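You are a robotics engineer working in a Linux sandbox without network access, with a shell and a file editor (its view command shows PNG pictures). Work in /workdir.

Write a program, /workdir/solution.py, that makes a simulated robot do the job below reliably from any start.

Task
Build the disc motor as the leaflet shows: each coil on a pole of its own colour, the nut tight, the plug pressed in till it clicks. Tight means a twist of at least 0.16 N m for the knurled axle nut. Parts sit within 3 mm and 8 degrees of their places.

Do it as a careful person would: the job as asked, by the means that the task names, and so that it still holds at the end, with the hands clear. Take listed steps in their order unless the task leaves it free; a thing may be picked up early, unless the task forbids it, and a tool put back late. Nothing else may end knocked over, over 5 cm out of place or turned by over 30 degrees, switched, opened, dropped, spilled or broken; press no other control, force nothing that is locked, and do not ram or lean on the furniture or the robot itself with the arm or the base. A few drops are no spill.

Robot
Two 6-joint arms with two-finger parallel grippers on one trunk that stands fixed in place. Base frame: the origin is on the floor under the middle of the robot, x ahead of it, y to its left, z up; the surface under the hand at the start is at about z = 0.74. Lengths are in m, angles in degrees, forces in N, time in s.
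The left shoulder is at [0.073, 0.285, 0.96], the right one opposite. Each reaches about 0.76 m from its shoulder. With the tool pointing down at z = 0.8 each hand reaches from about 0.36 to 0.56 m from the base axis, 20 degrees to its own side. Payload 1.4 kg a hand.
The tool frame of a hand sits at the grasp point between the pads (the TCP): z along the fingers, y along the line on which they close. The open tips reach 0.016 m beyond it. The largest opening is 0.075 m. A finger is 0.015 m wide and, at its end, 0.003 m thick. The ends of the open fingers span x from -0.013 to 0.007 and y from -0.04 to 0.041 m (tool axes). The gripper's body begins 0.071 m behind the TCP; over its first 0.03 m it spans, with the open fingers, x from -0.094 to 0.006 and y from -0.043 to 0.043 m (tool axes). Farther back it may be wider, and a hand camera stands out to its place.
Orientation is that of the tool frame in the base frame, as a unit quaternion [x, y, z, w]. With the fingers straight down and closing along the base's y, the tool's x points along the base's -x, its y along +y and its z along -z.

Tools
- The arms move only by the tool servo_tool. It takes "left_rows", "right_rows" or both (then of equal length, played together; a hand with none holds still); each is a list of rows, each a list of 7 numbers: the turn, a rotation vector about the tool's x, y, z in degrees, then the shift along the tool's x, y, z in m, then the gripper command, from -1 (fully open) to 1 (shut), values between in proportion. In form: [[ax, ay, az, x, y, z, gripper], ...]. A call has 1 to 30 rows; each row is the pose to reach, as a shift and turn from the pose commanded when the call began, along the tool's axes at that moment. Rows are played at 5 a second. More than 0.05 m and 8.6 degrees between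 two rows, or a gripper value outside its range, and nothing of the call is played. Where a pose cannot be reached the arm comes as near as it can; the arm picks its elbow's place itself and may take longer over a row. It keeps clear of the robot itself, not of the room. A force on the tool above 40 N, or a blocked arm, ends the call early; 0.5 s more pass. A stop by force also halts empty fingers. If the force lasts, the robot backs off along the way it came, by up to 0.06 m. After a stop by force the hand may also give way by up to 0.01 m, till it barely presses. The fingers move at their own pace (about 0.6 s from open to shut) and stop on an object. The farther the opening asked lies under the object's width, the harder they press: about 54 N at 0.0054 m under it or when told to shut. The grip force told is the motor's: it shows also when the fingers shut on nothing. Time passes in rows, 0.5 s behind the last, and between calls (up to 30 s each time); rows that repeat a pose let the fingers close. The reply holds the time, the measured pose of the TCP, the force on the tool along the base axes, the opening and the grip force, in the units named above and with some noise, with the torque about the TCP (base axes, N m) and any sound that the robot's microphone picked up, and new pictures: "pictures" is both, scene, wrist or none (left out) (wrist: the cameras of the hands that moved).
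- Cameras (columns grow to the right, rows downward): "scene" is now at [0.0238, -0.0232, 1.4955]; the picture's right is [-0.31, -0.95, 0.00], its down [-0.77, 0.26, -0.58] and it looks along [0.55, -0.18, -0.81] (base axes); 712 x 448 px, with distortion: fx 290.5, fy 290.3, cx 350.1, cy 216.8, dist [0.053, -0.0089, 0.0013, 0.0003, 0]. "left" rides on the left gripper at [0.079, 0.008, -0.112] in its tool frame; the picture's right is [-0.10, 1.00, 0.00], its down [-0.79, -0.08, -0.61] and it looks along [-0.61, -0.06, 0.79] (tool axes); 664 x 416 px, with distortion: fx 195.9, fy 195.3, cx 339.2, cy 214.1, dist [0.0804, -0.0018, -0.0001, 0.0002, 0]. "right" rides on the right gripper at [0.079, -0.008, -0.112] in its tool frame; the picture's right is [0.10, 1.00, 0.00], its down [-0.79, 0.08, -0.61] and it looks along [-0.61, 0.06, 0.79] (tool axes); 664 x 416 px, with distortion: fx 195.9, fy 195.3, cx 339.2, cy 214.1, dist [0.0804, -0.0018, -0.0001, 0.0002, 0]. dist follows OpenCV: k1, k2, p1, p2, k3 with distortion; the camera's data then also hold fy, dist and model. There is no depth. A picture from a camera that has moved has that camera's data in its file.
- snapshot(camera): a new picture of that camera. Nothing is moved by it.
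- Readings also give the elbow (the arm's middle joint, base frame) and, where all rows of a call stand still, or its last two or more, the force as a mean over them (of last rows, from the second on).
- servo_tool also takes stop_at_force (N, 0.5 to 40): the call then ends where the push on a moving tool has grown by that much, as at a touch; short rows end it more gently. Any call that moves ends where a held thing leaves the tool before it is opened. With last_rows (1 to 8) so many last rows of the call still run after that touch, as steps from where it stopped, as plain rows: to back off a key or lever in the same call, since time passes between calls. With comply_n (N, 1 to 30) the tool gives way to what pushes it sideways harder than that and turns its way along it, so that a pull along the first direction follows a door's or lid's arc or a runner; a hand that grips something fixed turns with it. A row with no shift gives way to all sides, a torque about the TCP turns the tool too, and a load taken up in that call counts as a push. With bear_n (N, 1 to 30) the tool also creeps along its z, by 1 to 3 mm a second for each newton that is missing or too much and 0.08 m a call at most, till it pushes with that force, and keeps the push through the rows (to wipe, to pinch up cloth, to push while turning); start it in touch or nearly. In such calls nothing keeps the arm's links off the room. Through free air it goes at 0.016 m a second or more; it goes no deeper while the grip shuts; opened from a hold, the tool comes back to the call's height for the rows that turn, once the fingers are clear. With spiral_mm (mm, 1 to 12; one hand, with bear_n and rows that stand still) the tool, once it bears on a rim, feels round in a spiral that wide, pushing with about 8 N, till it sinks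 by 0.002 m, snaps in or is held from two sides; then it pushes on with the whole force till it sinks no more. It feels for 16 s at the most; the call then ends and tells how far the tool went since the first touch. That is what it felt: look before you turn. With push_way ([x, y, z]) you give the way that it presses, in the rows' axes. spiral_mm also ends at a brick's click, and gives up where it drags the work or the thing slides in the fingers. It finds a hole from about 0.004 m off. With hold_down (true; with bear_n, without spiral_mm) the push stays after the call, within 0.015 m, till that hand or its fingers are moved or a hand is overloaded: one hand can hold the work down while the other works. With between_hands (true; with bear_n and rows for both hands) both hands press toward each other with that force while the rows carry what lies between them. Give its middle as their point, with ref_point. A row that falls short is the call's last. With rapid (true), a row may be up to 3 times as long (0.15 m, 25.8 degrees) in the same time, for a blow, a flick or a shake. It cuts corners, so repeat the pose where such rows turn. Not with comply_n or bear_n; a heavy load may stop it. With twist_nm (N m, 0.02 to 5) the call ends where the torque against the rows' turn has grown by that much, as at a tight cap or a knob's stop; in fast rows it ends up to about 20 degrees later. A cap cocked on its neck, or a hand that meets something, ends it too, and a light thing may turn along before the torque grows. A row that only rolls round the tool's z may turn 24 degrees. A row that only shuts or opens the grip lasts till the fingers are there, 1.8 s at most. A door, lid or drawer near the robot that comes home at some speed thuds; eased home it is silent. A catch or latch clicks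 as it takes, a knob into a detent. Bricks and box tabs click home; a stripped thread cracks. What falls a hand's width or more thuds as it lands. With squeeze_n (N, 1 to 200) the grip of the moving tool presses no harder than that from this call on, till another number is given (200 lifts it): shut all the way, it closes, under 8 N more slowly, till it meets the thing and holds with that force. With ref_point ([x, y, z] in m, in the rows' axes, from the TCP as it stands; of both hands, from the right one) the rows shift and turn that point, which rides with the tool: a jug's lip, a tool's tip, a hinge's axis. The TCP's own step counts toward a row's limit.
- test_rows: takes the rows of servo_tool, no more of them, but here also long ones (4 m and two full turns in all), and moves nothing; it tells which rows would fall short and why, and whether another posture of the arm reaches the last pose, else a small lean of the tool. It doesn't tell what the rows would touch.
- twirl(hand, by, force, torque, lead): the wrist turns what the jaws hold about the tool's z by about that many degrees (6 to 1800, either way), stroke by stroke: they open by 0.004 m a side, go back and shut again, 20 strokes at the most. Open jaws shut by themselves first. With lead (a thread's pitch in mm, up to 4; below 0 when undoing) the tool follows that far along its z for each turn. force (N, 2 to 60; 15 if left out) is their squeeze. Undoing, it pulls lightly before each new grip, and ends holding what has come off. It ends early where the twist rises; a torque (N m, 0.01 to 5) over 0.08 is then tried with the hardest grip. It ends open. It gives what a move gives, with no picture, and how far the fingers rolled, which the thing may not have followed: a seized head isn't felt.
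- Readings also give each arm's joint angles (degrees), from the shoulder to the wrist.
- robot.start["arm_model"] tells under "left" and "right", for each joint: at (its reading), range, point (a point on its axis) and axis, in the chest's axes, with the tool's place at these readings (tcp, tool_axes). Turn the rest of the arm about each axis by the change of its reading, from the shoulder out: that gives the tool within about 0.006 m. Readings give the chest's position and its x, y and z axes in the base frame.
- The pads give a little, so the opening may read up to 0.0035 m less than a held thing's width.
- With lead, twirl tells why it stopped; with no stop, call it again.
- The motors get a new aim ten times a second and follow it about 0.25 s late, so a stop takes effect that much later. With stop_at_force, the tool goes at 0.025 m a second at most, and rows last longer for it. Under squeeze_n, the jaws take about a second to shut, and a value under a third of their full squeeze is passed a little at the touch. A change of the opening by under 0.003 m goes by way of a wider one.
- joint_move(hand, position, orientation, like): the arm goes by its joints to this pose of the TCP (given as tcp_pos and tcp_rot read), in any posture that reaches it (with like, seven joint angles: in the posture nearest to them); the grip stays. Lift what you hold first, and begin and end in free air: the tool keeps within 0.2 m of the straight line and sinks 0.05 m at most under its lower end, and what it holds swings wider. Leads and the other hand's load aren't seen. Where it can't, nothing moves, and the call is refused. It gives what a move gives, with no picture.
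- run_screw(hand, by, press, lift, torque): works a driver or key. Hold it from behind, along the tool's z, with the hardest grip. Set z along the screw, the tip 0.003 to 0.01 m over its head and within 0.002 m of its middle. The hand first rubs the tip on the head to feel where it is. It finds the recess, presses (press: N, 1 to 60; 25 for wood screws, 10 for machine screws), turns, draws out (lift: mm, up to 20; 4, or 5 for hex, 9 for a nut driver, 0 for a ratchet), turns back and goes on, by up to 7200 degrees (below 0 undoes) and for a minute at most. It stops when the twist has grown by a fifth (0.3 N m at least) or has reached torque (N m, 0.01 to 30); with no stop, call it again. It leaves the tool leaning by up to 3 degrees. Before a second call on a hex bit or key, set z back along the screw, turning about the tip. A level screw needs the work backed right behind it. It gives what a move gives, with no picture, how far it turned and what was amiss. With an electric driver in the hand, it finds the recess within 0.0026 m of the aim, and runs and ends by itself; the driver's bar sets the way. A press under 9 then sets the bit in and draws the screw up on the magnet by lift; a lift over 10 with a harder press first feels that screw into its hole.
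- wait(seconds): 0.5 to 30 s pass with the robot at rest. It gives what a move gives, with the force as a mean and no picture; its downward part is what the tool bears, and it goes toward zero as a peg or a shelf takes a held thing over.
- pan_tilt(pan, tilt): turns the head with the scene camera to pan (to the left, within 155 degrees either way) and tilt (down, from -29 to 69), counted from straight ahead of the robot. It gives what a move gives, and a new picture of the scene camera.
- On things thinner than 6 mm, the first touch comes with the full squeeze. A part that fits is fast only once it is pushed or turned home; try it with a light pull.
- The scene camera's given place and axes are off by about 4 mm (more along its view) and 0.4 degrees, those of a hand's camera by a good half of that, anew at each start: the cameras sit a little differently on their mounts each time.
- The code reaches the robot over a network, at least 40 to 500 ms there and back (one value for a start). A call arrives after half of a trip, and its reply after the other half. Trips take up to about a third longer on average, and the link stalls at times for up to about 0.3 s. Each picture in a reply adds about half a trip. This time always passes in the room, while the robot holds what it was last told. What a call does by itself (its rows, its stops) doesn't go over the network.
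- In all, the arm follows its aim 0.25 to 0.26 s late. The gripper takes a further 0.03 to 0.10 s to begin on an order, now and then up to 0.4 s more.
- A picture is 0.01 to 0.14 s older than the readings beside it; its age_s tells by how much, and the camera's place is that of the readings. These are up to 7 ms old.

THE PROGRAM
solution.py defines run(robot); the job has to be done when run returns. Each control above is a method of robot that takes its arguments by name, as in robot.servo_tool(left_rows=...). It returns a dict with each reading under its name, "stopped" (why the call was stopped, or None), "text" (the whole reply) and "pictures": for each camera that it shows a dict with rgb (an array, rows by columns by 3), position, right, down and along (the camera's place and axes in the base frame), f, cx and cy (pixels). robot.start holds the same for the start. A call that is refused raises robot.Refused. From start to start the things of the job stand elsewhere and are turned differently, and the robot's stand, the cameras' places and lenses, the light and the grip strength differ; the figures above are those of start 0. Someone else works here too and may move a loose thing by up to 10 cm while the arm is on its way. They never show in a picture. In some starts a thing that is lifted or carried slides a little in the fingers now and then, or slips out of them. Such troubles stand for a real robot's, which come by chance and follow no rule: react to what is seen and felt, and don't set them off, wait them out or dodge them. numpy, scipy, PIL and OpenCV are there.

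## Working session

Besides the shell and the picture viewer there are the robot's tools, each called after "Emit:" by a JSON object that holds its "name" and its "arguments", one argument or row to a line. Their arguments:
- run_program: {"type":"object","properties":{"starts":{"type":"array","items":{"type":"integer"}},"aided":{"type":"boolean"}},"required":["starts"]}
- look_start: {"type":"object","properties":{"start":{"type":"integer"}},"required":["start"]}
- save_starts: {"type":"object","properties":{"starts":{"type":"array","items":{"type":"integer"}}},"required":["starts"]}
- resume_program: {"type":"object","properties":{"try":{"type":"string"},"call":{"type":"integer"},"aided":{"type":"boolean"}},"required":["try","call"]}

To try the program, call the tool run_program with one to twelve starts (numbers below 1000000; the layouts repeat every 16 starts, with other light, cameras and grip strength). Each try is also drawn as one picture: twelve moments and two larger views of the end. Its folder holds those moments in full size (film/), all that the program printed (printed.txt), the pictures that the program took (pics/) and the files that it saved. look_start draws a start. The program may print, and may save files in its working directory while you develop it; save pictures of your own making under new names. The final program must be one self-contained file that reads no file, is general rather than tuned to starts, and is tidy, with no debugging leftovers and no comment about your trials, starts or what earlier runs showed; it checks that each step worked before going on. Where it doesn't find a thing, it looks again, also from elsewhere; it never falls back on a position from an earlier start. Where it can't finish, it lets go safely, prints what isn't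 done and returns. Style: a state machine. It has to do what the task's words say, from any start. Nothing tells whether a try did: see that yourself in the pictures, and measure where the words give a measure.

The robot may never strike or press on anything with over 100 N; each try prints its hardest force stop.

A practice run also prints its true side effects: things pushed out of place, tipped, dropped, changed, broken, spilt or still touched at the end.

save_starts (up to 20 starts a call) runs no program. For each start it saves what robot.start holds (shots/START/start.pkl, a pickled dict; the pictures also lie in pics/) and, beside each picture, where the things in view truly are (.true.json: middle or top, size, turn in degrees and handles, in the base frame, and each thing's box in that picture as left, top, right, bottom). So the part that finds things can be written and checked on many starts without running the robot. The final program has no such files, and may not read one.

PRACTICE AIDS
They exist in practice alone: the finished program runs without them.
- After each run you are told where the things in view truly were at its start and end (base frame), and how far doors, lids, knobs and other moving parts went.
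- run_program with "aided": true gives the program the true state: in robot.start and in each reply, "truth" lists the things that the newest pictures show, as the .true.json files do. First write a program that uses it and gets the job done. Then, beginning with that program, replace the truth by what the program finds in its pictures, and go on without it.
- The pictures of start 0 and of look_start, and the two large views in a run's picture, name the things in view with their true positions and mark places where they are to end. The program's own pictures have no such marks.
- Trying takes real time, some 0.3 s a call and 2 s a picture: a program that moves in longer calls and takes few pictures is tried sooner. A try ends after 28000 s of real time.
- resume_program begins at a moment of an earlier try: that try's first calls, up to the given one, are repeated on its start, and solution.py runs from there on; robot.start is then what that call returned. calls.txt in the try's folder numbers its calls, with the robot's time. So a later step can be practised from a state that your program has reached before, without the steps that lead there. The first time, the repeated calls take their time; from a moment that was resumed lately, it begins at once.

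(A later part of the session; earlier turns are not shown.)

```bash
cd /workdir; ./lg 015_start23 17 100; ./lg 015_start24 17 100
```

```text
[17 55]    locate score 0.70 moved [ 6.5 -3.3  0.3] tilt 1 true-est [-0.8  3.  -0.3]
[17 55]    plan right cost 22.3  joints [ 8.8 85.1 14.8 30.3  3.  41.4] pitch 50
[17 55] == drag rotor
[19 55] TRIAL bore [-60, -50, -40, -30, 30, 40, 50, 60] 1.0 pitch 61 cant 50 J [ 11.   86.9  15.5  18.5 -13.3  71.9] cl 24
[21 62]     above jlag [ 0.1 -0.   0.3 -0.4 -0.2  0.1] off [ 0.   0.4  5.5 -0.  -0.2 -0.1] F [ 6.1  1.6 -0.3]
[22 64]     pressed jlag [ 0.1 -0.2 -0.5 -2.7 -0.3  0.6] off [ 3.2  0.6  1.   0.5 -1.5 -0.4] F [-1.2 -0.4  5.7]
[24 67]     pulled jlag [ 0.1  0.4 -0.9 -4.1 -0.4  1.2] off [-14.1  -3.    2.7   1.3  -2.8  -0.8] F [11.1  1.4 -0.2]
[27 69]     moved [-15.  -3.   0.]
[28 69] TRIAL bore [-60, -50, -40, -30, 30, 40, 50, 60] 2.0 pitch 55 cant 50 J [ 7.  85.5 15.  24.9  3.3 70.3] cl 34
[30 74]     above jlag [-0.   0.2 -0.5  0.8  0.  -0.1] off [-0.7 -0.3  5.1 -0.1  0.4  0. ] F [-9.8 -1.1  1.9]
[31 76]     pressed jlag [-0.1 -1.1  0.2 -4.3  0.9  0.6] off [ 2.1  2.1 -2.3  0.8 -1.4  0.3] F [-5.5 -1.2  9. ]
[33 78]     pulled jlag [-0.1 -0.2 -0.4 -6.   0.6  0.9] off [-14.3  -3.1  -0.6   1.1  -2.8  -0.1] F [8.7 2.  2. ]
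[36 80]     moved [-21.  -4.   0.]
[37 80] no pose disc [0]
[38 80] TRIAL disc [30] 2.0 pitch 37 cant 30 J [ 8.  79.7 19.6 44.4 -1.4 63.2] cl 7
[40 89]     above jlag [ 0.1  0.2 -0.4  0.3 -0.5  0.3] off [ 0.2 -0.5  5.3 -0.2  0.1 -0.5] F [-9.8 -1.7  1.9]
[41 91]     pressed jlag [-0.1 -0.5 -1.4 -2.2  1.1  0.8] off [ 4.1  2.7 -1.1  1.2 -0.9  0. ] F [-8.5 -1.9 13. ]
[43 94]     pulled jlag [-0.  -0.2 -0.6 -6.1  0.5  1.6] off [-6.9 -0.2  0.5  1.7 -3.7 -0.9] F [10.5  1.6  1.8]
[46 96]     moved [-1. -1.  0.]
[46 96] END ['rotor'] wall 125 cpu 15
[17 63]    locate score 0.77 moved [ 9.5 -0.8  2.1] tilt 1 true-est [-2.2 -0.4 -2.1]
[17 63]    plan right cost 20.9  joints [ 9.  83.9 17.4 29.8  1.7 40.9] pitch 50
[17 63] == drag rotor
[19 63] no pose disc [0]
[20 63] no pose disc [30]
[21 63] TRIAL bore [-40, -30, -20, 20, 30, 40] 1.5 pitch 69 cant 40 J [ 7.1 89.2 15.7  7.6 11.2 40.7] cl 7
[27 80]     above jlag [ 0.1 -0.  -0.2  0.3  0.  -0.1] off [ 0.2  0.8  5.6 -0.  -0.1  0.1] F [-2.6 -0.2  1.1]
[28 83]     pressed jlag [-0.  -0.8 -0.2 -3.8  1.1  0.5] off [ 1.1  3.7  2.   0.8 -1.6  0.9] F [-0.4 -2.   5.5]
[30 86]     pulled jlag [ 0.1 -0.3 -0.5 -4.5 -0.4  0.4] off [-16.1  -4.6   2.5   0.3  -2.4  -0.6] F [5.6 1.1 2.8]
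[33 89]     moved [-18.  -6.   0.]
[34 89] TRIAL bore [-40, -30, -20, 20, 30, 40] 2.5 pitch 55 cant 40 J [ 13.   83.6  16.5  27.6 -17.5  65.5] cl 14
[36 97]     above jlag [-0.1 -0.3  0.8 -0.3 -0.   0. ] off [-0.8 -1.2  5.  -0.   0.2 -0.1] F [-12.3  -3.7   2.8]
[37 99]     pressed jlag [-0.  -1.5  0.9 -6.6 -0.4  1. ] off [ 5.3  0.4 -2.6  1.  -2.5 -0.7] F [3.6 1.5 9. ]
[39 103]     pulled jlag [-0.  -0.3 -0.5 -7.3 -0.4  1.6] off [-11.8  -3.1  -1.4   1.7  -3.7  -1.1] F [10.3  2.   3. ]
[42 106]     moved [-20.  -4.   0.]
[42 106] END ['rotor'] wall 130 cpu 15
```

```bash
cd /workdir && ls && wc -l src/* && cat mk && cat src/a_geometry.py src/b_vision.py
```

```text
__pycache__
cfg.json
data
dev.py
ed.py
exp1.py
exp2.py
exp3.py
hooks.py
kin.py
lg
mk
mont.py
old
pics
runs
shots
solution.py
src
start0
t_a.py
t_b.py
t_c.py
t_far.py
t_far2.py
t_far3.py
t_gp.py
t_load.py
t_plan.py
t_plug.py
t_rotor.py
t_rotor2.py
t_seated.py
t_show.py
t_stroke.py
t_survey.py
tail.py
v
   118 src/a_geometry.py
   246 src/b_vision.py
    67 src/c_kinematics.py
   150 src/d_models.py
   403 src/e_survey.py
   292 src/f_arm.py
   375 src/g_plan.py
   544 src/h_job.py
  2195 total
#!/bin/bash
# mk '{"stop":2}' builds the development program; mk final builds the final one
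cd /workdir
if [ "$1" = final ]; then cat src/*.py > solution.py; else echo "${1:-{\}}" > cfg.json; cat src/*.py tail.py > solution.py; fi
python -m py_compile solution.py && wc -l solution.py
from collections import Counter
from copy import copy
from functools import lru_cache
from itertools import pairwise, product

import cv2
import numpy as np
from scipy.linalg import block_diag
from scipy.spatial.transform import Rotation

MM = 1e-3
DEG = np.pi / 180
X_AXIS, Y_AXIS, UP = np.eye(3)
TABLE = 0.74


# ---------------------------------------------------------------- geometry

def turn(vector):
    """Rotation matrix of a rotation vector."""
    return cv2.Rodrigues(np.asarray(vector, float))[0]


def turn_vector(matrix):
    return Rotation.from_matrix(matrix).as_rotvec()


def frame(position=(0, 0, 0), rotation=None):
    pose = np.eye(4)
    pose[:3, 3] = position
    if rotation is not None:
        pose[:3, :3] = rotation
    return pose


def inverse(pose):
    return frame(-pose[:3, :3].T @ pose[:3, 3], pose[:3, :3].T)


def apply(pose, points):
    return np.asarray(points) @ pose[:3, :3].T + pose[:3, 3]


def shifted(pose, shift):
    return frame(pose[:3, 3] + shift, pose[:3, :3])


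def nudged(pose, twist):
    """The pose shifted by twist[:3] and turned about its own origin by twist[3:], both in base axes."""
    return frame(pose[:3, 3] + twist[:3], turn(twist[3:]) @ pose[:3, :3])


def twist_between(start, end):
    return np.r_[end[:3, 3] - start[:3, 3], turn_vector(end[:3, :3] @ start[:3, :3].T)]


def steps_between(start, end, step=0.012):
    """Poses along the straight way from start to end, at most step and 5 degrees apart."""
    twist = twist_between(start, end)
    count = int(np.ceil(max(norm(twist[:3]) / step, norm(twist[3:]) / (5 * DEG), 1)))
    return [nudged(start, twist * (index + 1) / count) for index in range(count)]


def displacement(start, end, lever=0.06):
    """How far points of a body this big lie apart between two poses."""
    return norm(twist_between(start, end) * np.repeat([1, lever], 3))


def norm(vector):
    return float(np.linalg.norm(vector))


def unit(vector):
    return vector / np.maximum(np.linalg.norm(vector, axis=-1, keepdims=True), 1e-12)


def wrap(angle, period=2 * np.pi):
    return (angle + period / 2) % period - period / 2


def level(azimuth):
    return np.array([np.cos(azimuth), np.sin(azimuth), 0.0])


def azimuth_of(vector):
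    return float(np.arctan2(vector[1], vector[0]))


def angle_between(a, b):
    return float(np.arctan2(norm(np.cross(a, b)), a @ b))


def swing(a, b):
    """The shortest rotation that takes direction a to direction b."""
    axis = np.cross(a, b)
    return turn(unit(axis) * angle_between(a, b))


def standing(position, yaw=0.0):
    return frame(position, turn(UP * yaw))


def attitude(heading, pitch, bank=0.0):
    """Tool axes with the fingers leaning by pitch toward the heading, the camera behind them."""
    return turn(UP * heading) @ turn(-Y_AXIS * pitch) @ turn(X_AXIS * bank) @ np.diag([-1.0, 1.0, -1.0])


def covariance(rotation, spreads):
    """Covariance of a twist in base axes, from its spreads along and about these axes."""
    axes = np.kron(np.eye(2), rotation)
    return axes @ np.diag(np.square(spreads)) @ axes.T


def carry(offset):
    """Matrix that restates a twist about a point that lies at this offset."""
    matrix = np.eye(6)
    matrix[:3, 3:] = np.cross(np.eye(3), offset).T
    return matrix


# ---------------------------------------------------------------- pictures and edge fitting

class View:
    """A picture, its lens, and the place its camera is believed to have."""

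    def __init__(self, picture):
        self.rgb = np.ascontiguousarray(picture["rgb"][:, :, :3]).astype(np.float32)
        self.focal = np.array([picture["f"], picture.get("fy", picture["f"])], float)
        self.centre = np.array([picture["cx"], picture["cy"]], float)
        self.lens = np.asarray(picture.get("dist", np.zeros(5)), float)
        axes = np.column_stack([picture["right"], picture["down"], picture["along"]])
        self.pose = frame(picture["position"], Rotation.from_matrix(axes).as_matrix())
        self.size = np.array(self.rgb.shape[1::-1])
        self.blocked = np.zeros(self.rgb.shape[:2], bool)
        self.smooth = cv2.GaussianBlur(self.rgb, (0, 0), 0.6)

    @property
    def eye(self):
        return self.pose[:3, 3]

    def pixels(self, local):
        """Pixels of points in the camera's own axes."""
        depth = np.maximum(local[..., 2], 1e-3)
        x, y = np.clip(local[..., 0] / depth, -3, 3), np.clip(local[..., 1] / depth, -3, 3)
        k1, k2, p1, p2, k3 = self.lens
        r2 = np.minimum(x * x + y * y, 4.0)
        gain = 1 + r2 * (k1 + r2 * (k2 + r2 * k3))
        bent = np.stack([x * gain + 2 * p1 * x * y + p2 * (r2 + 2 * x * x),
                         y * gain + p1 * (r2 + 2 * y * y) + 2 * p2 * x * y], -1)
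        return bent * self.focal + self.centre

    def project(self, points):
        return self.pixels(apply(inverse(self.pose), points))

    def rays(self, pixels):
        matrix = np.array([[self.focal[0], 0, self.centre[0]], [0, self.focal[1], self.centre[1]], [0, 0, 1]])
        flat = cv2.undistortPointsIter(np.asarray(pixels, float).reshape(-1, 1, 2), matrix, self.lens, None, None,
                                       (cv2.TERM_CRITERIA_COUNT, 20, 0)).reshape(-1, 2)
        return unit(np.c_[flat, np.ones(len(flat))] @ self.pose[:3, :3].T).reshape(np.shape(pixels)[:-1] + (3,))

    def on_level(self, pixels, height):
        """Where the rays through these pixels meet a level plane."""
        rays = self.rays(pixels)
        return self.eye + rays * (height - self.eye[2]) / np.minimum(rays[..., 2:], -1e-3)

    def shows(self, pixels, masked=True):
        inside = np.all((pixels >= 3) & (pixels <= self.size - 4), -1)
        at = np.clip(np.rint(pixels).astype(int), 0, self.size - 1)
        return inside & ~self.blocked[at[..., 1], at[..., 0]] if masked else inside

    def sample(self, pixels, image=None):
        image = self.smooth if image is None else image
        grid = np.asarray(pixels, np.float32).reshape(-1, 2)
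        count = len(grid)
        grid = np.r_[grid, np.zeros((-count % 512, 2), np.float32)].reshape(-1, 512, 2)
        values = cv2.remap(image, grid, None, cv2.INTER_LINEAR, borderMode=cv2.BORDER_REPLICATE)
        return values.reshape((-1,) + image.shape[2:])[:count].reshape(np.shape(pixels)[:-1] + image.shape[2:])


# A cue is the mix of red, green and blue that is higher on the inner side of an edge; ANY takes every change.
RED = (0.8, -0.4, -0.4)
YELLOW = (0.45, 0.35, -0.8)
BLUE = (-0.45, -0.35, 0.8)
BRIGHT = (0.33, 0.34, 0.33)
DARK = (-0.33, -0.34, -0.33)
ANY = (0.0, 0.0, 0.0)
EDGE_NOISE = 0.6  # pixels


class Shape:
    """A body as upright cylinders and boxes, with the edges that a picture can show of it. Built in millimetres."""

    def __init__(self):
        self.cylinders = np.zeros((0, 5))
        self.boxes = np.zeros((0, 6))
        self.marks = np.zeros((0, 15))
        self.flanks = []

    def add_marks(self, points, tangents, outward, cue, facing=None):
        columns = [points * MM, tangents, outward, cue, np.zeros(3) if facing is None else facing]
        self.marks = np.r_[self.marks, np.hstack([np.broadcast_to(c, (len(points), 3)) for c in columns])]

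    def ring(self, radius, height, cue, count=32, at=(0, 0), facing=0):
        """A level circle; facing +1 or -1 keeps it to views from above or below."""
        angles = (np.arange(count) + 0.5) * 2 * np.pi / count
        radial = np.c_[np.cos(angles), np.sin(angles), np.zeros(count)]
        self.add_marks(radial * radius + [*at, height], np.cross(UP, radial), radial, cue, UP * facing)

    def line(self, start, end, outward, cue, count=12, facing=None):
        start, end = np.array(start, float), np.array(end, float)
        steps = np.linspace(0.08, 0.92, count)[:, None]
        self.add_marks(start + steps * (end - start), unit(end - start), outward, cue, facing)

    def rectangle(self, low, high, height, cue, step, facing=0):
        """A level outline; facing +1 or -1 keeps it to the sides that face toward or away from the eye."""
        corners = [(low[0], low[1]), (high[0], low[1]), (high[0], high[1]), (low[0], high[1])]
        for a, b in zip(corners, corners[1:] + corners[:1]):
            way = np.r_[np.subtract(b, a), 0]
            outward = unit(np.cross(way, UP))
            self.line([*a, height], [*b, height], outward, cue, max(4, int(norm(way) / step)), outward * facing)

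    def cylinder(self, radius, low, high, at=(0, 0), cue=None, count=8):
        """A solid cylinder; with a cue, its two outlines count as edges."""
        low, high = sorted((low, high))
        self.cylinders = np.r_[self.cylinders, np.array([[*at, radius, low, high]]) * MM]
        if cue is not None:
            heights = np.linspace(low, high, count + 2)[1:-1]
            self.flanks.append((np.array([*at, 0.0]) * MM, radius * MM, heights * MM, cue))

    def box(self, low, high):
        self.boxes = np.r_[self.boxes, np.array([[*low, *high]]) * MM]

    def hides(self, points, eye, inset=0.35 * MM):
        """Which of these points the solids hide from the eye; all in the shape's own axes."""
        ray = eye - points
        ray = np.where(np.abs(ray) < 1e-9, 1e-9, ray)
        hidden = np.zeros(len(points), bool)
        if len(self.cylinders):
            c = self.cylinders
            off = points[:, None, :2] - c[:, :2]
            a = (ray[:, :2] ** 2).sum(1)[:, None]
            b = (off * ray[:, None, :2]).sum(2)
            root = b * b - a * ((off ** 2).sum(2) - (c[:, 2] - inset) ** 2)
            half = np.sqrt(np.maximum(root, 0))
            low = (c[:, 3] + inset / 2 - points[:, 2:]) / ray[:, 2:]
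            high = (c[:, 4] - inset / 2 - points[:, 2:]) / ray[:, 2:]
            enter = np.maximum(np.maximum((-b - half) / a, np.minimum(low, high)), 0)
            leave = np.minimum(np.minimum((-b + half) / a, np.maximum(low, high)), 1)
            hidden |= ((root > 0) & (enter < leave)).any(1)
        if len(self.boxes):
            low = (self.boxes[:, :3] + inset - points[:, None]) / ray[:, None]
            high = (self.boxes[:, 3:] - inset - points[:, None]) / ray[:, None]
            enter = np.maximum(np.minimum(low, high).max(2), 0)
            hidden |= (enter < np.minimum(np.maximum(low, high).min(2), 1)).any(1)
        return hidden

    def edges(self, eye):
        """The marks seen from this eye: rows of point, tangent, outward way, cue and facing."""
        blocks = [self.marks]
        for centre, radius, heights, cue in self.flanks:
            toward = (eye - centre) * [1, 1, 0]
            if norm(toward) > 1.3 * radius:
                spread = np.arccos(radius / norm(toward))
                for side in (-spread, spread):
                    radial = level(azimuth_of(toward) + side)
                    block = np.tile(np.r_[centre + radial * radius, UP, radial, cue, 0, 0, 0], (len(heights), 1))
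                    block[:, 2] = heights
                    blocks.append(block)
        marks = np.vstack(blocks)
        marks = marks[((eye - marks[:, :3]) * marks[:, 12:15]).sum(1) >= 0]
        return marks[~self.hides(marks[:, :3], eye)]


class Trace:
    """The visible edges of a shape as they fall in a picture."""

    def __init__(self, view, shape, pose, others=(), masked=True):
        marks = shape.edges(apply(inverse(pose), view.eye))
        points = apply(pose, marks[:, :3])
        keep = (points - view.eye) @ view.pose[:3, 2] > 0.02
        for other, other_pose in others:
            back = inverse(other_pose)
            keep &= ~other.hides(apply(back, points), apply(back, view.eye), -0.7 * MM)
        pixels = view.project(points)
        keep &= view.shows(pixels, masked)
        marks, self.points, self.pixels = marks[keep], points[keep], pixels[keep]
        along = unit(view.project(self.points + 1e-4 * marks[:, 3:6] @ pose[:3, :3].T) - self.pixels)
        outward = view.project(self.points + 1e-4 * marks[:, 6:9] @ pose[:3, :3].T) - self.pixels
        normals = along[:, ::-1] * [1, -1]
        self.normals = normals * np.where((normals * outward).sum(1) < 0, -1, 1)[:, None]
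        self.cues, self.marks = marks[:, 9:12], marks

    def __len__(self):
        return len(self.points)

    def strength(self, drop):
        """How well colour drops across the edges (marks by tries by colours) answer the cues."""
        cued = np.einsum("ntc,nc->nt", drop, self.cues)
        return np.where(self.cues.any(1)[:, None], cued, 0.5 * np.linalg.norm(drop, axis=2))

    def measure(self, view, reach):
        """Offset along each normal to the best edge within reach, and that edge's strength."""
        steps = np.arange(-reach - 1.5, reach + 1.51, 0.5)
        profile = view.sample(self.pixels[:, None] + steps[:, None] * self.normals[:, None])
        strength = self.strength(profile[:, :-4] - profile[:, 4:])
        steps = steps[2:-2]
        middle = strength[:, 1:-1]
        peaks = (middle >= strength[:, :-2]) & (middle > strength[:, 2:])
        merit = np.where(peaks, np.sqrt(np.maximum(middle, 0)) * np.exp(-0.5 * (steps[1:-1] / reach) ** 2), 0)
        best = merit.argmax(1) + 1
        rows = np.arange(len(best))
        before, peak, after = strength[rows, best - 1], strength[rows, best], strength[rows, best + 1]
        offset = steps[best] + 0.25 * (before - after) / np.minimum(before - 2 * peak + after, -1e-6)
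        found = merit.max(1) > 0
        return np.where(found, offset, 0), np.where(found, peak, 0)

    def best_shift(self, view, reach, step=1.5, masked=True):
        """The shift of the whole trace that fits the picture best, and its score from 0 to 1."""
        line = np.arange(-reach, reach + 1e-6, step)
        shifts = np.stack(np.meshgrid(line, line), -1).reshape(-1, 2)
        at = self.pixels[:, None] + shifts
        across = self.normals[:, None] * step
        strength = self.strength(view.sample(at - across) - view.sample(at + across))
        seen = view.shows(at, masked)
        score = (np.tanh(strength / 25) * seen).sum(0) / np.maximum(seen.sum(0), 0.6 * len(self))
        score -= 0.03 * (shifts ** 2).sum(1) / reach ** 2
        return shifts[score.argmax()], float(score.max())

    def slopes(self, view, origin):
        """How the edges move along their normals with a twist of the body about this origin."""
        gradient = np.stack([((view.project(self.points + 1e-5 * axis) - self.pixels) * self.normals).sum(1)
                             for axis in np.eye(3)], 1) / 1e-5
        return np.c_[gradient, np.cross(self.points - origin, gradient)]


class Fit:
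    """A shape's pose in one picture: support is the share of its visible edges that were found."""

    def __init__(self, pose, support=0.0, count=0, information=None):
        self.pose, self.support, self.count = pose, support, count
        self.information = np.zeros((6, 6)) if information is None else information


def fit_shape(view, shape, pose, spread, others=(), reaches=(4, 3, 2, 1.5, 1.5), prior=None, masked=True):
    """Pull a pose onto the picture's edges; spread is the covariance of the twist that the prior pose allows."""
    prior = pose if prior is None else prior
    stiffness = np.linalg.inv(np.diag(np.square(spread)) if np.ndim(spread) == 1 else spread)
    fit = Fit(pose)
    for reach in reaches:
        trace = Trace(view, shape, pose, others, masked)
        if len(trace) < 8:
            return Fit(pose)
        offset, strength = trace.measure(view, reach)
        slopes = trace.slopes(view, pose[:3, 3])
        trust = np.clip((strength - 3) / 20, 0, 1)
        away, step = twist_between(prior, pose), np.zeros(6)
        for scale in (reach, 0.5 * reach, max(0.3 * reach, 0.45)):
            weight = trust / (1 + ((offset - slopes @ step) / scale) ** 2) ** 2 / EDGE_NOISE ** 2
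            information = slopes.T @ (slopes * weight[:, None])
            step = np.linalg.solve(information + stiffness, slopes.T @ (weight * offset) - stiffness @ away)
        pose = nudged(pose, step)
        found = (np.abs(offset - slopes @ step) < 0.8) * np.clip(strength / 12, 0, 1)
        fit = Fit(pose, float(found.mean()), len(trace), information)
    return fit
```

```bash
cd /workdir && cat src/c_kinematics.py src/d_models.py
```

```text
# ---------------------------------------------------------------- kinematics

def spin(axis, angles):
    """Rotation matrices about a coordinate axis, one for each angle."""
    i, j = (axis + 1) % 3, (axis + 2) % 3
    matrices = np.zeros(np.shape(angles) + (3, 3))
    matrices[..., axis, axis] = 1
    matrices[..., i, i] = matrices[..., j, j] = np.cos(angles)
    matrices[..., j, i] = np.sin(angles)
    matrices[..., i, j] = -np.sin(angles)
    return matrices


class Linkage:
    """Closed-form kinematics of one arm. Joints: yaw, shoulder, elbow bend, wrist pitch, wrist side, roll."""

    TOOL = np.array([[0.0, 0, 1], [0, 1, 0], [-1, 0, 0]])

    def __init__(self, start, hand):
        model = start["arm_model"][hand]
        points, axes = np.array(model["point"]) + start["chest position"], np.array(model["axis"])
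        self.base = np.r_[points[0, :2], points[1, 2]]
        self.reach_out = norm(points[1] - self.base)
        self.upper, self.fore = norm(points[3] - points[1]), norm(points[4] - points[3])
        link = unit(np.cross(axes[4], axes[5]))
        link *= np.sign(link @ (points[6] - points[4]))
        self.link = link @ (points[5] - points[4])
        wrist = points[4] + self.link * link
        self.tip = np.array(model["tool_axes"]) @ (np.add(model["tcp"], start["chest position"]) - wrist)
        crook = np.radians(model["at"][3]) - angle_between(points[3] - points[1], points[4] - points[3])
        ranges = np.radians(model["range"])
        yaw = np.abs(ranges[0]).min()
        self.limits = np.array([[-yaw, yaw], ranges[1], [0, ranges[3, 1] - crook], ranges[4] + crook,
                                ranges[5] - np.pi / 2, ranges[6]])

    def forward(self, joints):
        yaw, shoulder, bend, pitch, side, roll = np.moveaxis(joints, -1, 0)
        slopes = (shoulder, shoulder + bend, shoulder + bend + pitch)
        lengths = (self.upper, self.fore, self.link)
        out = self.reach_out + sum(length * np.sin(slope) for length, slope in zip(lengths, slopes))
        up = sum(length * np.cos(slope) for length, slope in zip(lengths, slopes))
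        poses = np.tile(np.eye(4), np.shape(yaw) + (1, 1))
        poses[..., :3, :3] = spin(2, yaw) @ spin(1, slopes[2] - np.pi / 2) @ spin(2, side) @ spin(0, roll) @ self.TOOL
        poses[..., :3, 3] = (self.base + np.stack([out * np.cos(yaw), out * np.sin(yaw), up], -1)
                             + poses[..., :3, :3] @ self.tip)
        return poses

    def backward(self, poses):
        """Joints for tool poses; the bend is below zero by how far a pose is out of reach."""
        wrist = poses[..., :3, 3] - poses[..., :3, :3] @ self.tip - self.base
        yaw = np.arctan2(wrist[..., 1], wrist[..., 0])
        local = spin(2, -yaw) @ poses[..., :3, :3] @ self.TOOL.T
        slope = np.arctan2(-local[..., 2, 0], local[..., 0, 0]) + np.pi / 2
        side = np.arcsin(np.clip(local[..., 1, 0], -1, 1))
        roll = np.arctan2(-local[..., 1, 2], local[..., 1, 1])
        out = np.hypot(wrist[..., 0], wrist[..., 1]) - self.reach_out - self.link * np.sin(slope)
        up = wrist[..., 2] - self.link * np.cos(slope)
        cosine = (out ** 2 + up ** 2 - self.upper ** 2 - self.fore ** 2) / (2 * self.upper * self.fore)
        bend = np.arccos(np.clip(cosine, -1, 1))
        shoulder = np.arctan2(out, up) - np.arctan2(self.fore * np.sin(bend), self.upper + self.fore * np.cos(bend))
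        return np.stack([yaw, shoulder, bend - np.maximum(cosine - 1, 0), slope - shoulder - bend, side, roll], -1)

    def slack(self, joints):
        """How far the tightest joint is from its limit."""
        return np.minimum(joints - self.limits[:, 0], self.limits[:, 1] - joints).min(-1)


# ---------------------------------------------------------------- the things on the bench (sizes in millimetres)

CUES = {"red": RED, "yellow": YELLOW, "blue": BLUE}
POLE_COLOURS = ("blue", "red", "yellow") * 3
POLES = [47 * level((40 * k - 10) * DEG)[:2] for k in range(9)]
POLE_FOOT, POLE_TOP, SHOULDER, SHAFT_TOP, AXLE_TOP = 21.1, 47.2, 49.0, 94.5, 108.4
SOCKET, SOCKET_FOOT, SOCKET_FLOOR, SOCKET_TOP = (101.9, 0.0), 24.8, 26.8, 34.1
TRAY_TOP, PEG_TOP = 10.0, 16.0
BEARING_PEGS = [(-64, -32), (-64, 32)]


def stator_shape():
    """The motor's base: origin under the axle, x toward the socket."""
    shape = Shape()
    for at, colour in zip(POLES, POLE_COLOURS):
        shape.ring(4.75, POLE_TOP, CUES[colour], 12, at)
        shape.ring(15.1, POLE_FOOT, CUES[colour], 24, at)
        shape.cylinder(6.9, POLE_FOOT + 3, POLE_TOP - 1.5, at, ANY, 4)
    shape.box((-84, -84, 0), (124, 84, 12.8))
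    shape.box((-81, -81, 0), (121, 81, 16))
    shape.rectangle((-84.9, -84.9), (124.9, 84.9), 12.85, DARK, 6, facing=-1)
    for at in product((-70, 70), repeat=2):
        shape.ring(4.9, 17.1, BRIGHT, 12, at)
        shape.ring(2, 17.1, DARK, 6, at)
    for half, height, cue, step, facing in (((17.8, 26), SOCKET_FOOT, DARK, 4, -1), ((17.6, 25.8), 16.1, DARK, 4, 1),
                                            ((8.65, 16.55), SOCKET_TOP, BRIGHT, 2, 0), ((4.1, 12.4), SOCKET_TOP, DARK, 2, 0)):
        shape.rectangle(np.subtract(SOCKET, half), np.add(SOCKET, half), height, cue, step, facing)
        shape.box((*np.subtract(SOCKET, half), 0), (*np.add(SOCKET, half), height))
    shape.cylinder(64, 0, POLE_FOOT - 0.1)
    shape.cylinder(8.9, POLE_FOOT, SHOULDER, cue=ANY)
    shape.ring(9, SHOULDER, BRIGHT, 20)
    shape.cylinder(5.85, SHOULDER, SHAFT_TOP, cue=ANY, count=16)
    shape.cylinder(4.8, SHAFT_TOP, AXLE_TOP - 1, cue=ANY, count=6)
    shape.ring(3.9, AXLE_TOP, ANY, 16)
    return shape


def tray_shape(half, pegs, holder=None):
    """A flat tray with pegs (place, radius, top) and perhaps a holder for the plug."""
    shape = Shape()
    shape.rectangle(np.negative(half), half, TRAY_TOP, ANY, 6)
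    shape.box((*np.negative(half), 0), (*half, TRAY_TOP))
    for at, radius, top in pegs:
        shape.cylinder(radius, TRAY_TOP, top, at)
        shape.ring(radius, TRAY_TOP, DARK, 12, at)
    if holder:
        shape.box((*np.subtract(holder, (8, 16)), TRAY_TOP), (*np.add(holder, (8, 16)), PEG_TOP))
    return shape


def coil_shape(cue):
    shape = Shape()
    shape.cylinder(13.06, -9.5, 9.5, cue=ANY, count=10)
    for end in (-1, 1):
        shape.cylinder(14, 9.5 * end, 12 * end)
        shape.ring(14, 11.8 * end, cue, 48)
        shape.ring(7.39, 12 * end, DARK, 28, facing=end)
        shape.ring(13.1, 3.3 * end, ANY, 24)
    return shape


def sleeve_shape(radius, bore, height, cue):
    shape = Shape()
    shape.cylinder(radius, -height / 2, height / 2, cue=cue, count=10)
    for end in (-1, 1):
        shape.ring(radius, (height / 2 - 0.4) * end, cue, 40)
        shape.ring(bore, height / 2 * end, DARK, 28, facing=end)
    return shape


def bearing_shape():
    shape = Shape()
    shape.cylinder(15.7, -5, 5, cue=ANY, count=6)
    for end in (-1, 1):
        shape.ring(15.7, 4.5 * end, ANY, 48)
        shape.ring(13.35, 5 * end, DARK, 48, facing=end)
        shape.ring(9.0, 5 * end, BRIGHT, 36, facing=end)
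        shape.ring(6.7, 5 * end, DARK, 24, facing=end)
    return shape


def rotor_shape():
    shape = Shape()
    shape.cylinder(62.2, -18, -13)
    shape.ring(62.5, -13, ANY, 90)
    shape.ring(62.3, -18, ANY, 90)
    shape.ring(29, -12, ANY, 48)
    shape.cylinder(21.9, -12, 17.4, cue=ANY, count=10)
    shape.ring(22.3, 17.4, ANY, 48)
    shape.ring(12, 17.4, DARK, 32)
    return shape


def nut_shape():
    shape = Shape()
    shape.cylinder(16, -2.1, 8, cue=RED)
    shape.cylinder(9, -8, -2.1)
    shape.ring(15.7, 8, RED, 48)
    shape.ring(16, -2.1, RED, 48)
    shape.ring(5, 8, DARK, 20, facing=1)
    return shape


def plug_shape():
    shape = Shape()
    for half, low, high, count in (((7.9, 15.7), -6.2, 13.9, 10), ((4, 12), -14.8, -6.2, 6)):
        shape.box((*np.negative(half), low), (*half, high))
        shape.rectangle(np.negative(half), half, low, ANY, 2)
        for corner in product((-1, 1), repeat=2):
            shape.line((*np.multiply(corner, half), low), (*np.multiply(corner, half), high), (*corner, 0), ANY, count)
    shape.rectangle((-7.6, -15.45), (7.6, 15.45), 13.9, ANY, 2)
    for y in (-8.9, 0, 8.9):
        shape.ring(1.7, 15.1, DARK, 12, (0, y), facing=1)
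    return shape


class Kind:
    """A kind of part. Its frame lies at its middle, z along its axis.

    spans are the widths that the fingers may close on, along its y and then its x; grip is the height
    above its middle at which they take it.
    """

    def __init__(self, name, tint, shape, radius, height, spans, grip, reversible=True):
        self.name, self.tint, self.shape, self.reversible = name, tint, shape, reversible
        self.radius, self.height, self.grip = radius * MM, height * MM, grip * MM
        self.spans = [span * MM for span in spans]
        self.round = len(spans) == 1

    def depth(self, axis):
        """How far it reaches below its middle when its axis points this way."""
        rise = min(abs(axis[2]), 1.0)
        return self.height / 2 * rise + (self.radius if self.round else self.spans[1] / 2) * np.sqrt(1 - rise ** 2)


COILS = {colour: Kind(colour + " coil", colour, coil_shape(cue), 14, 24, [28], 9) for colour, cue in CUES.items()}
BEARING = Kind("bearing", "steel", bearing_shape(), 16, 10, [32], 3.5)
SPACER = Kind("spacer", "black", sleeve_shape(9.25, 6.7, 12, DARK), 9.25, 12, [18.5], 5.5)
ROTOR = Kind("rotor", "disc", rotor_shape(), 63, 36, [44], 11, reversible=False)
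COLLAR = Kind("collar", "yellow", sleeve_shape(9.25, 7.0, 15, YELLOW), 9.25, 15, [18.5], 5.5)
NUT = Kind("nut", "red", nut_shape(), 16, 16, [32], 6.5, reversible=False)
PLUG = Kind("plug", "white", plug_shape(), 17.5, 30, [32, 16], 8, reversible=False)
KINDS = [*COILS.values(), BEARING, SPACER, ROTOR, COLLAR, NUT, PLUG]

STATOR = stator_shape()
COIL_TRAY = tray_shape((84, 84), [(at, 5.5, PEG_TOP) for at in product((-58, 0, 58), repeat=2)])
PARTS_TRAY = tray_shape((90.7, 59.5), [(at, radius, top) for at in BEARING_PEGS + [(0, -32), (0, 32), (64, -32)]
                                       for radius, top in ((8.3, PEG_TOP), (4.2, 20))], holder=(64, 32))
```

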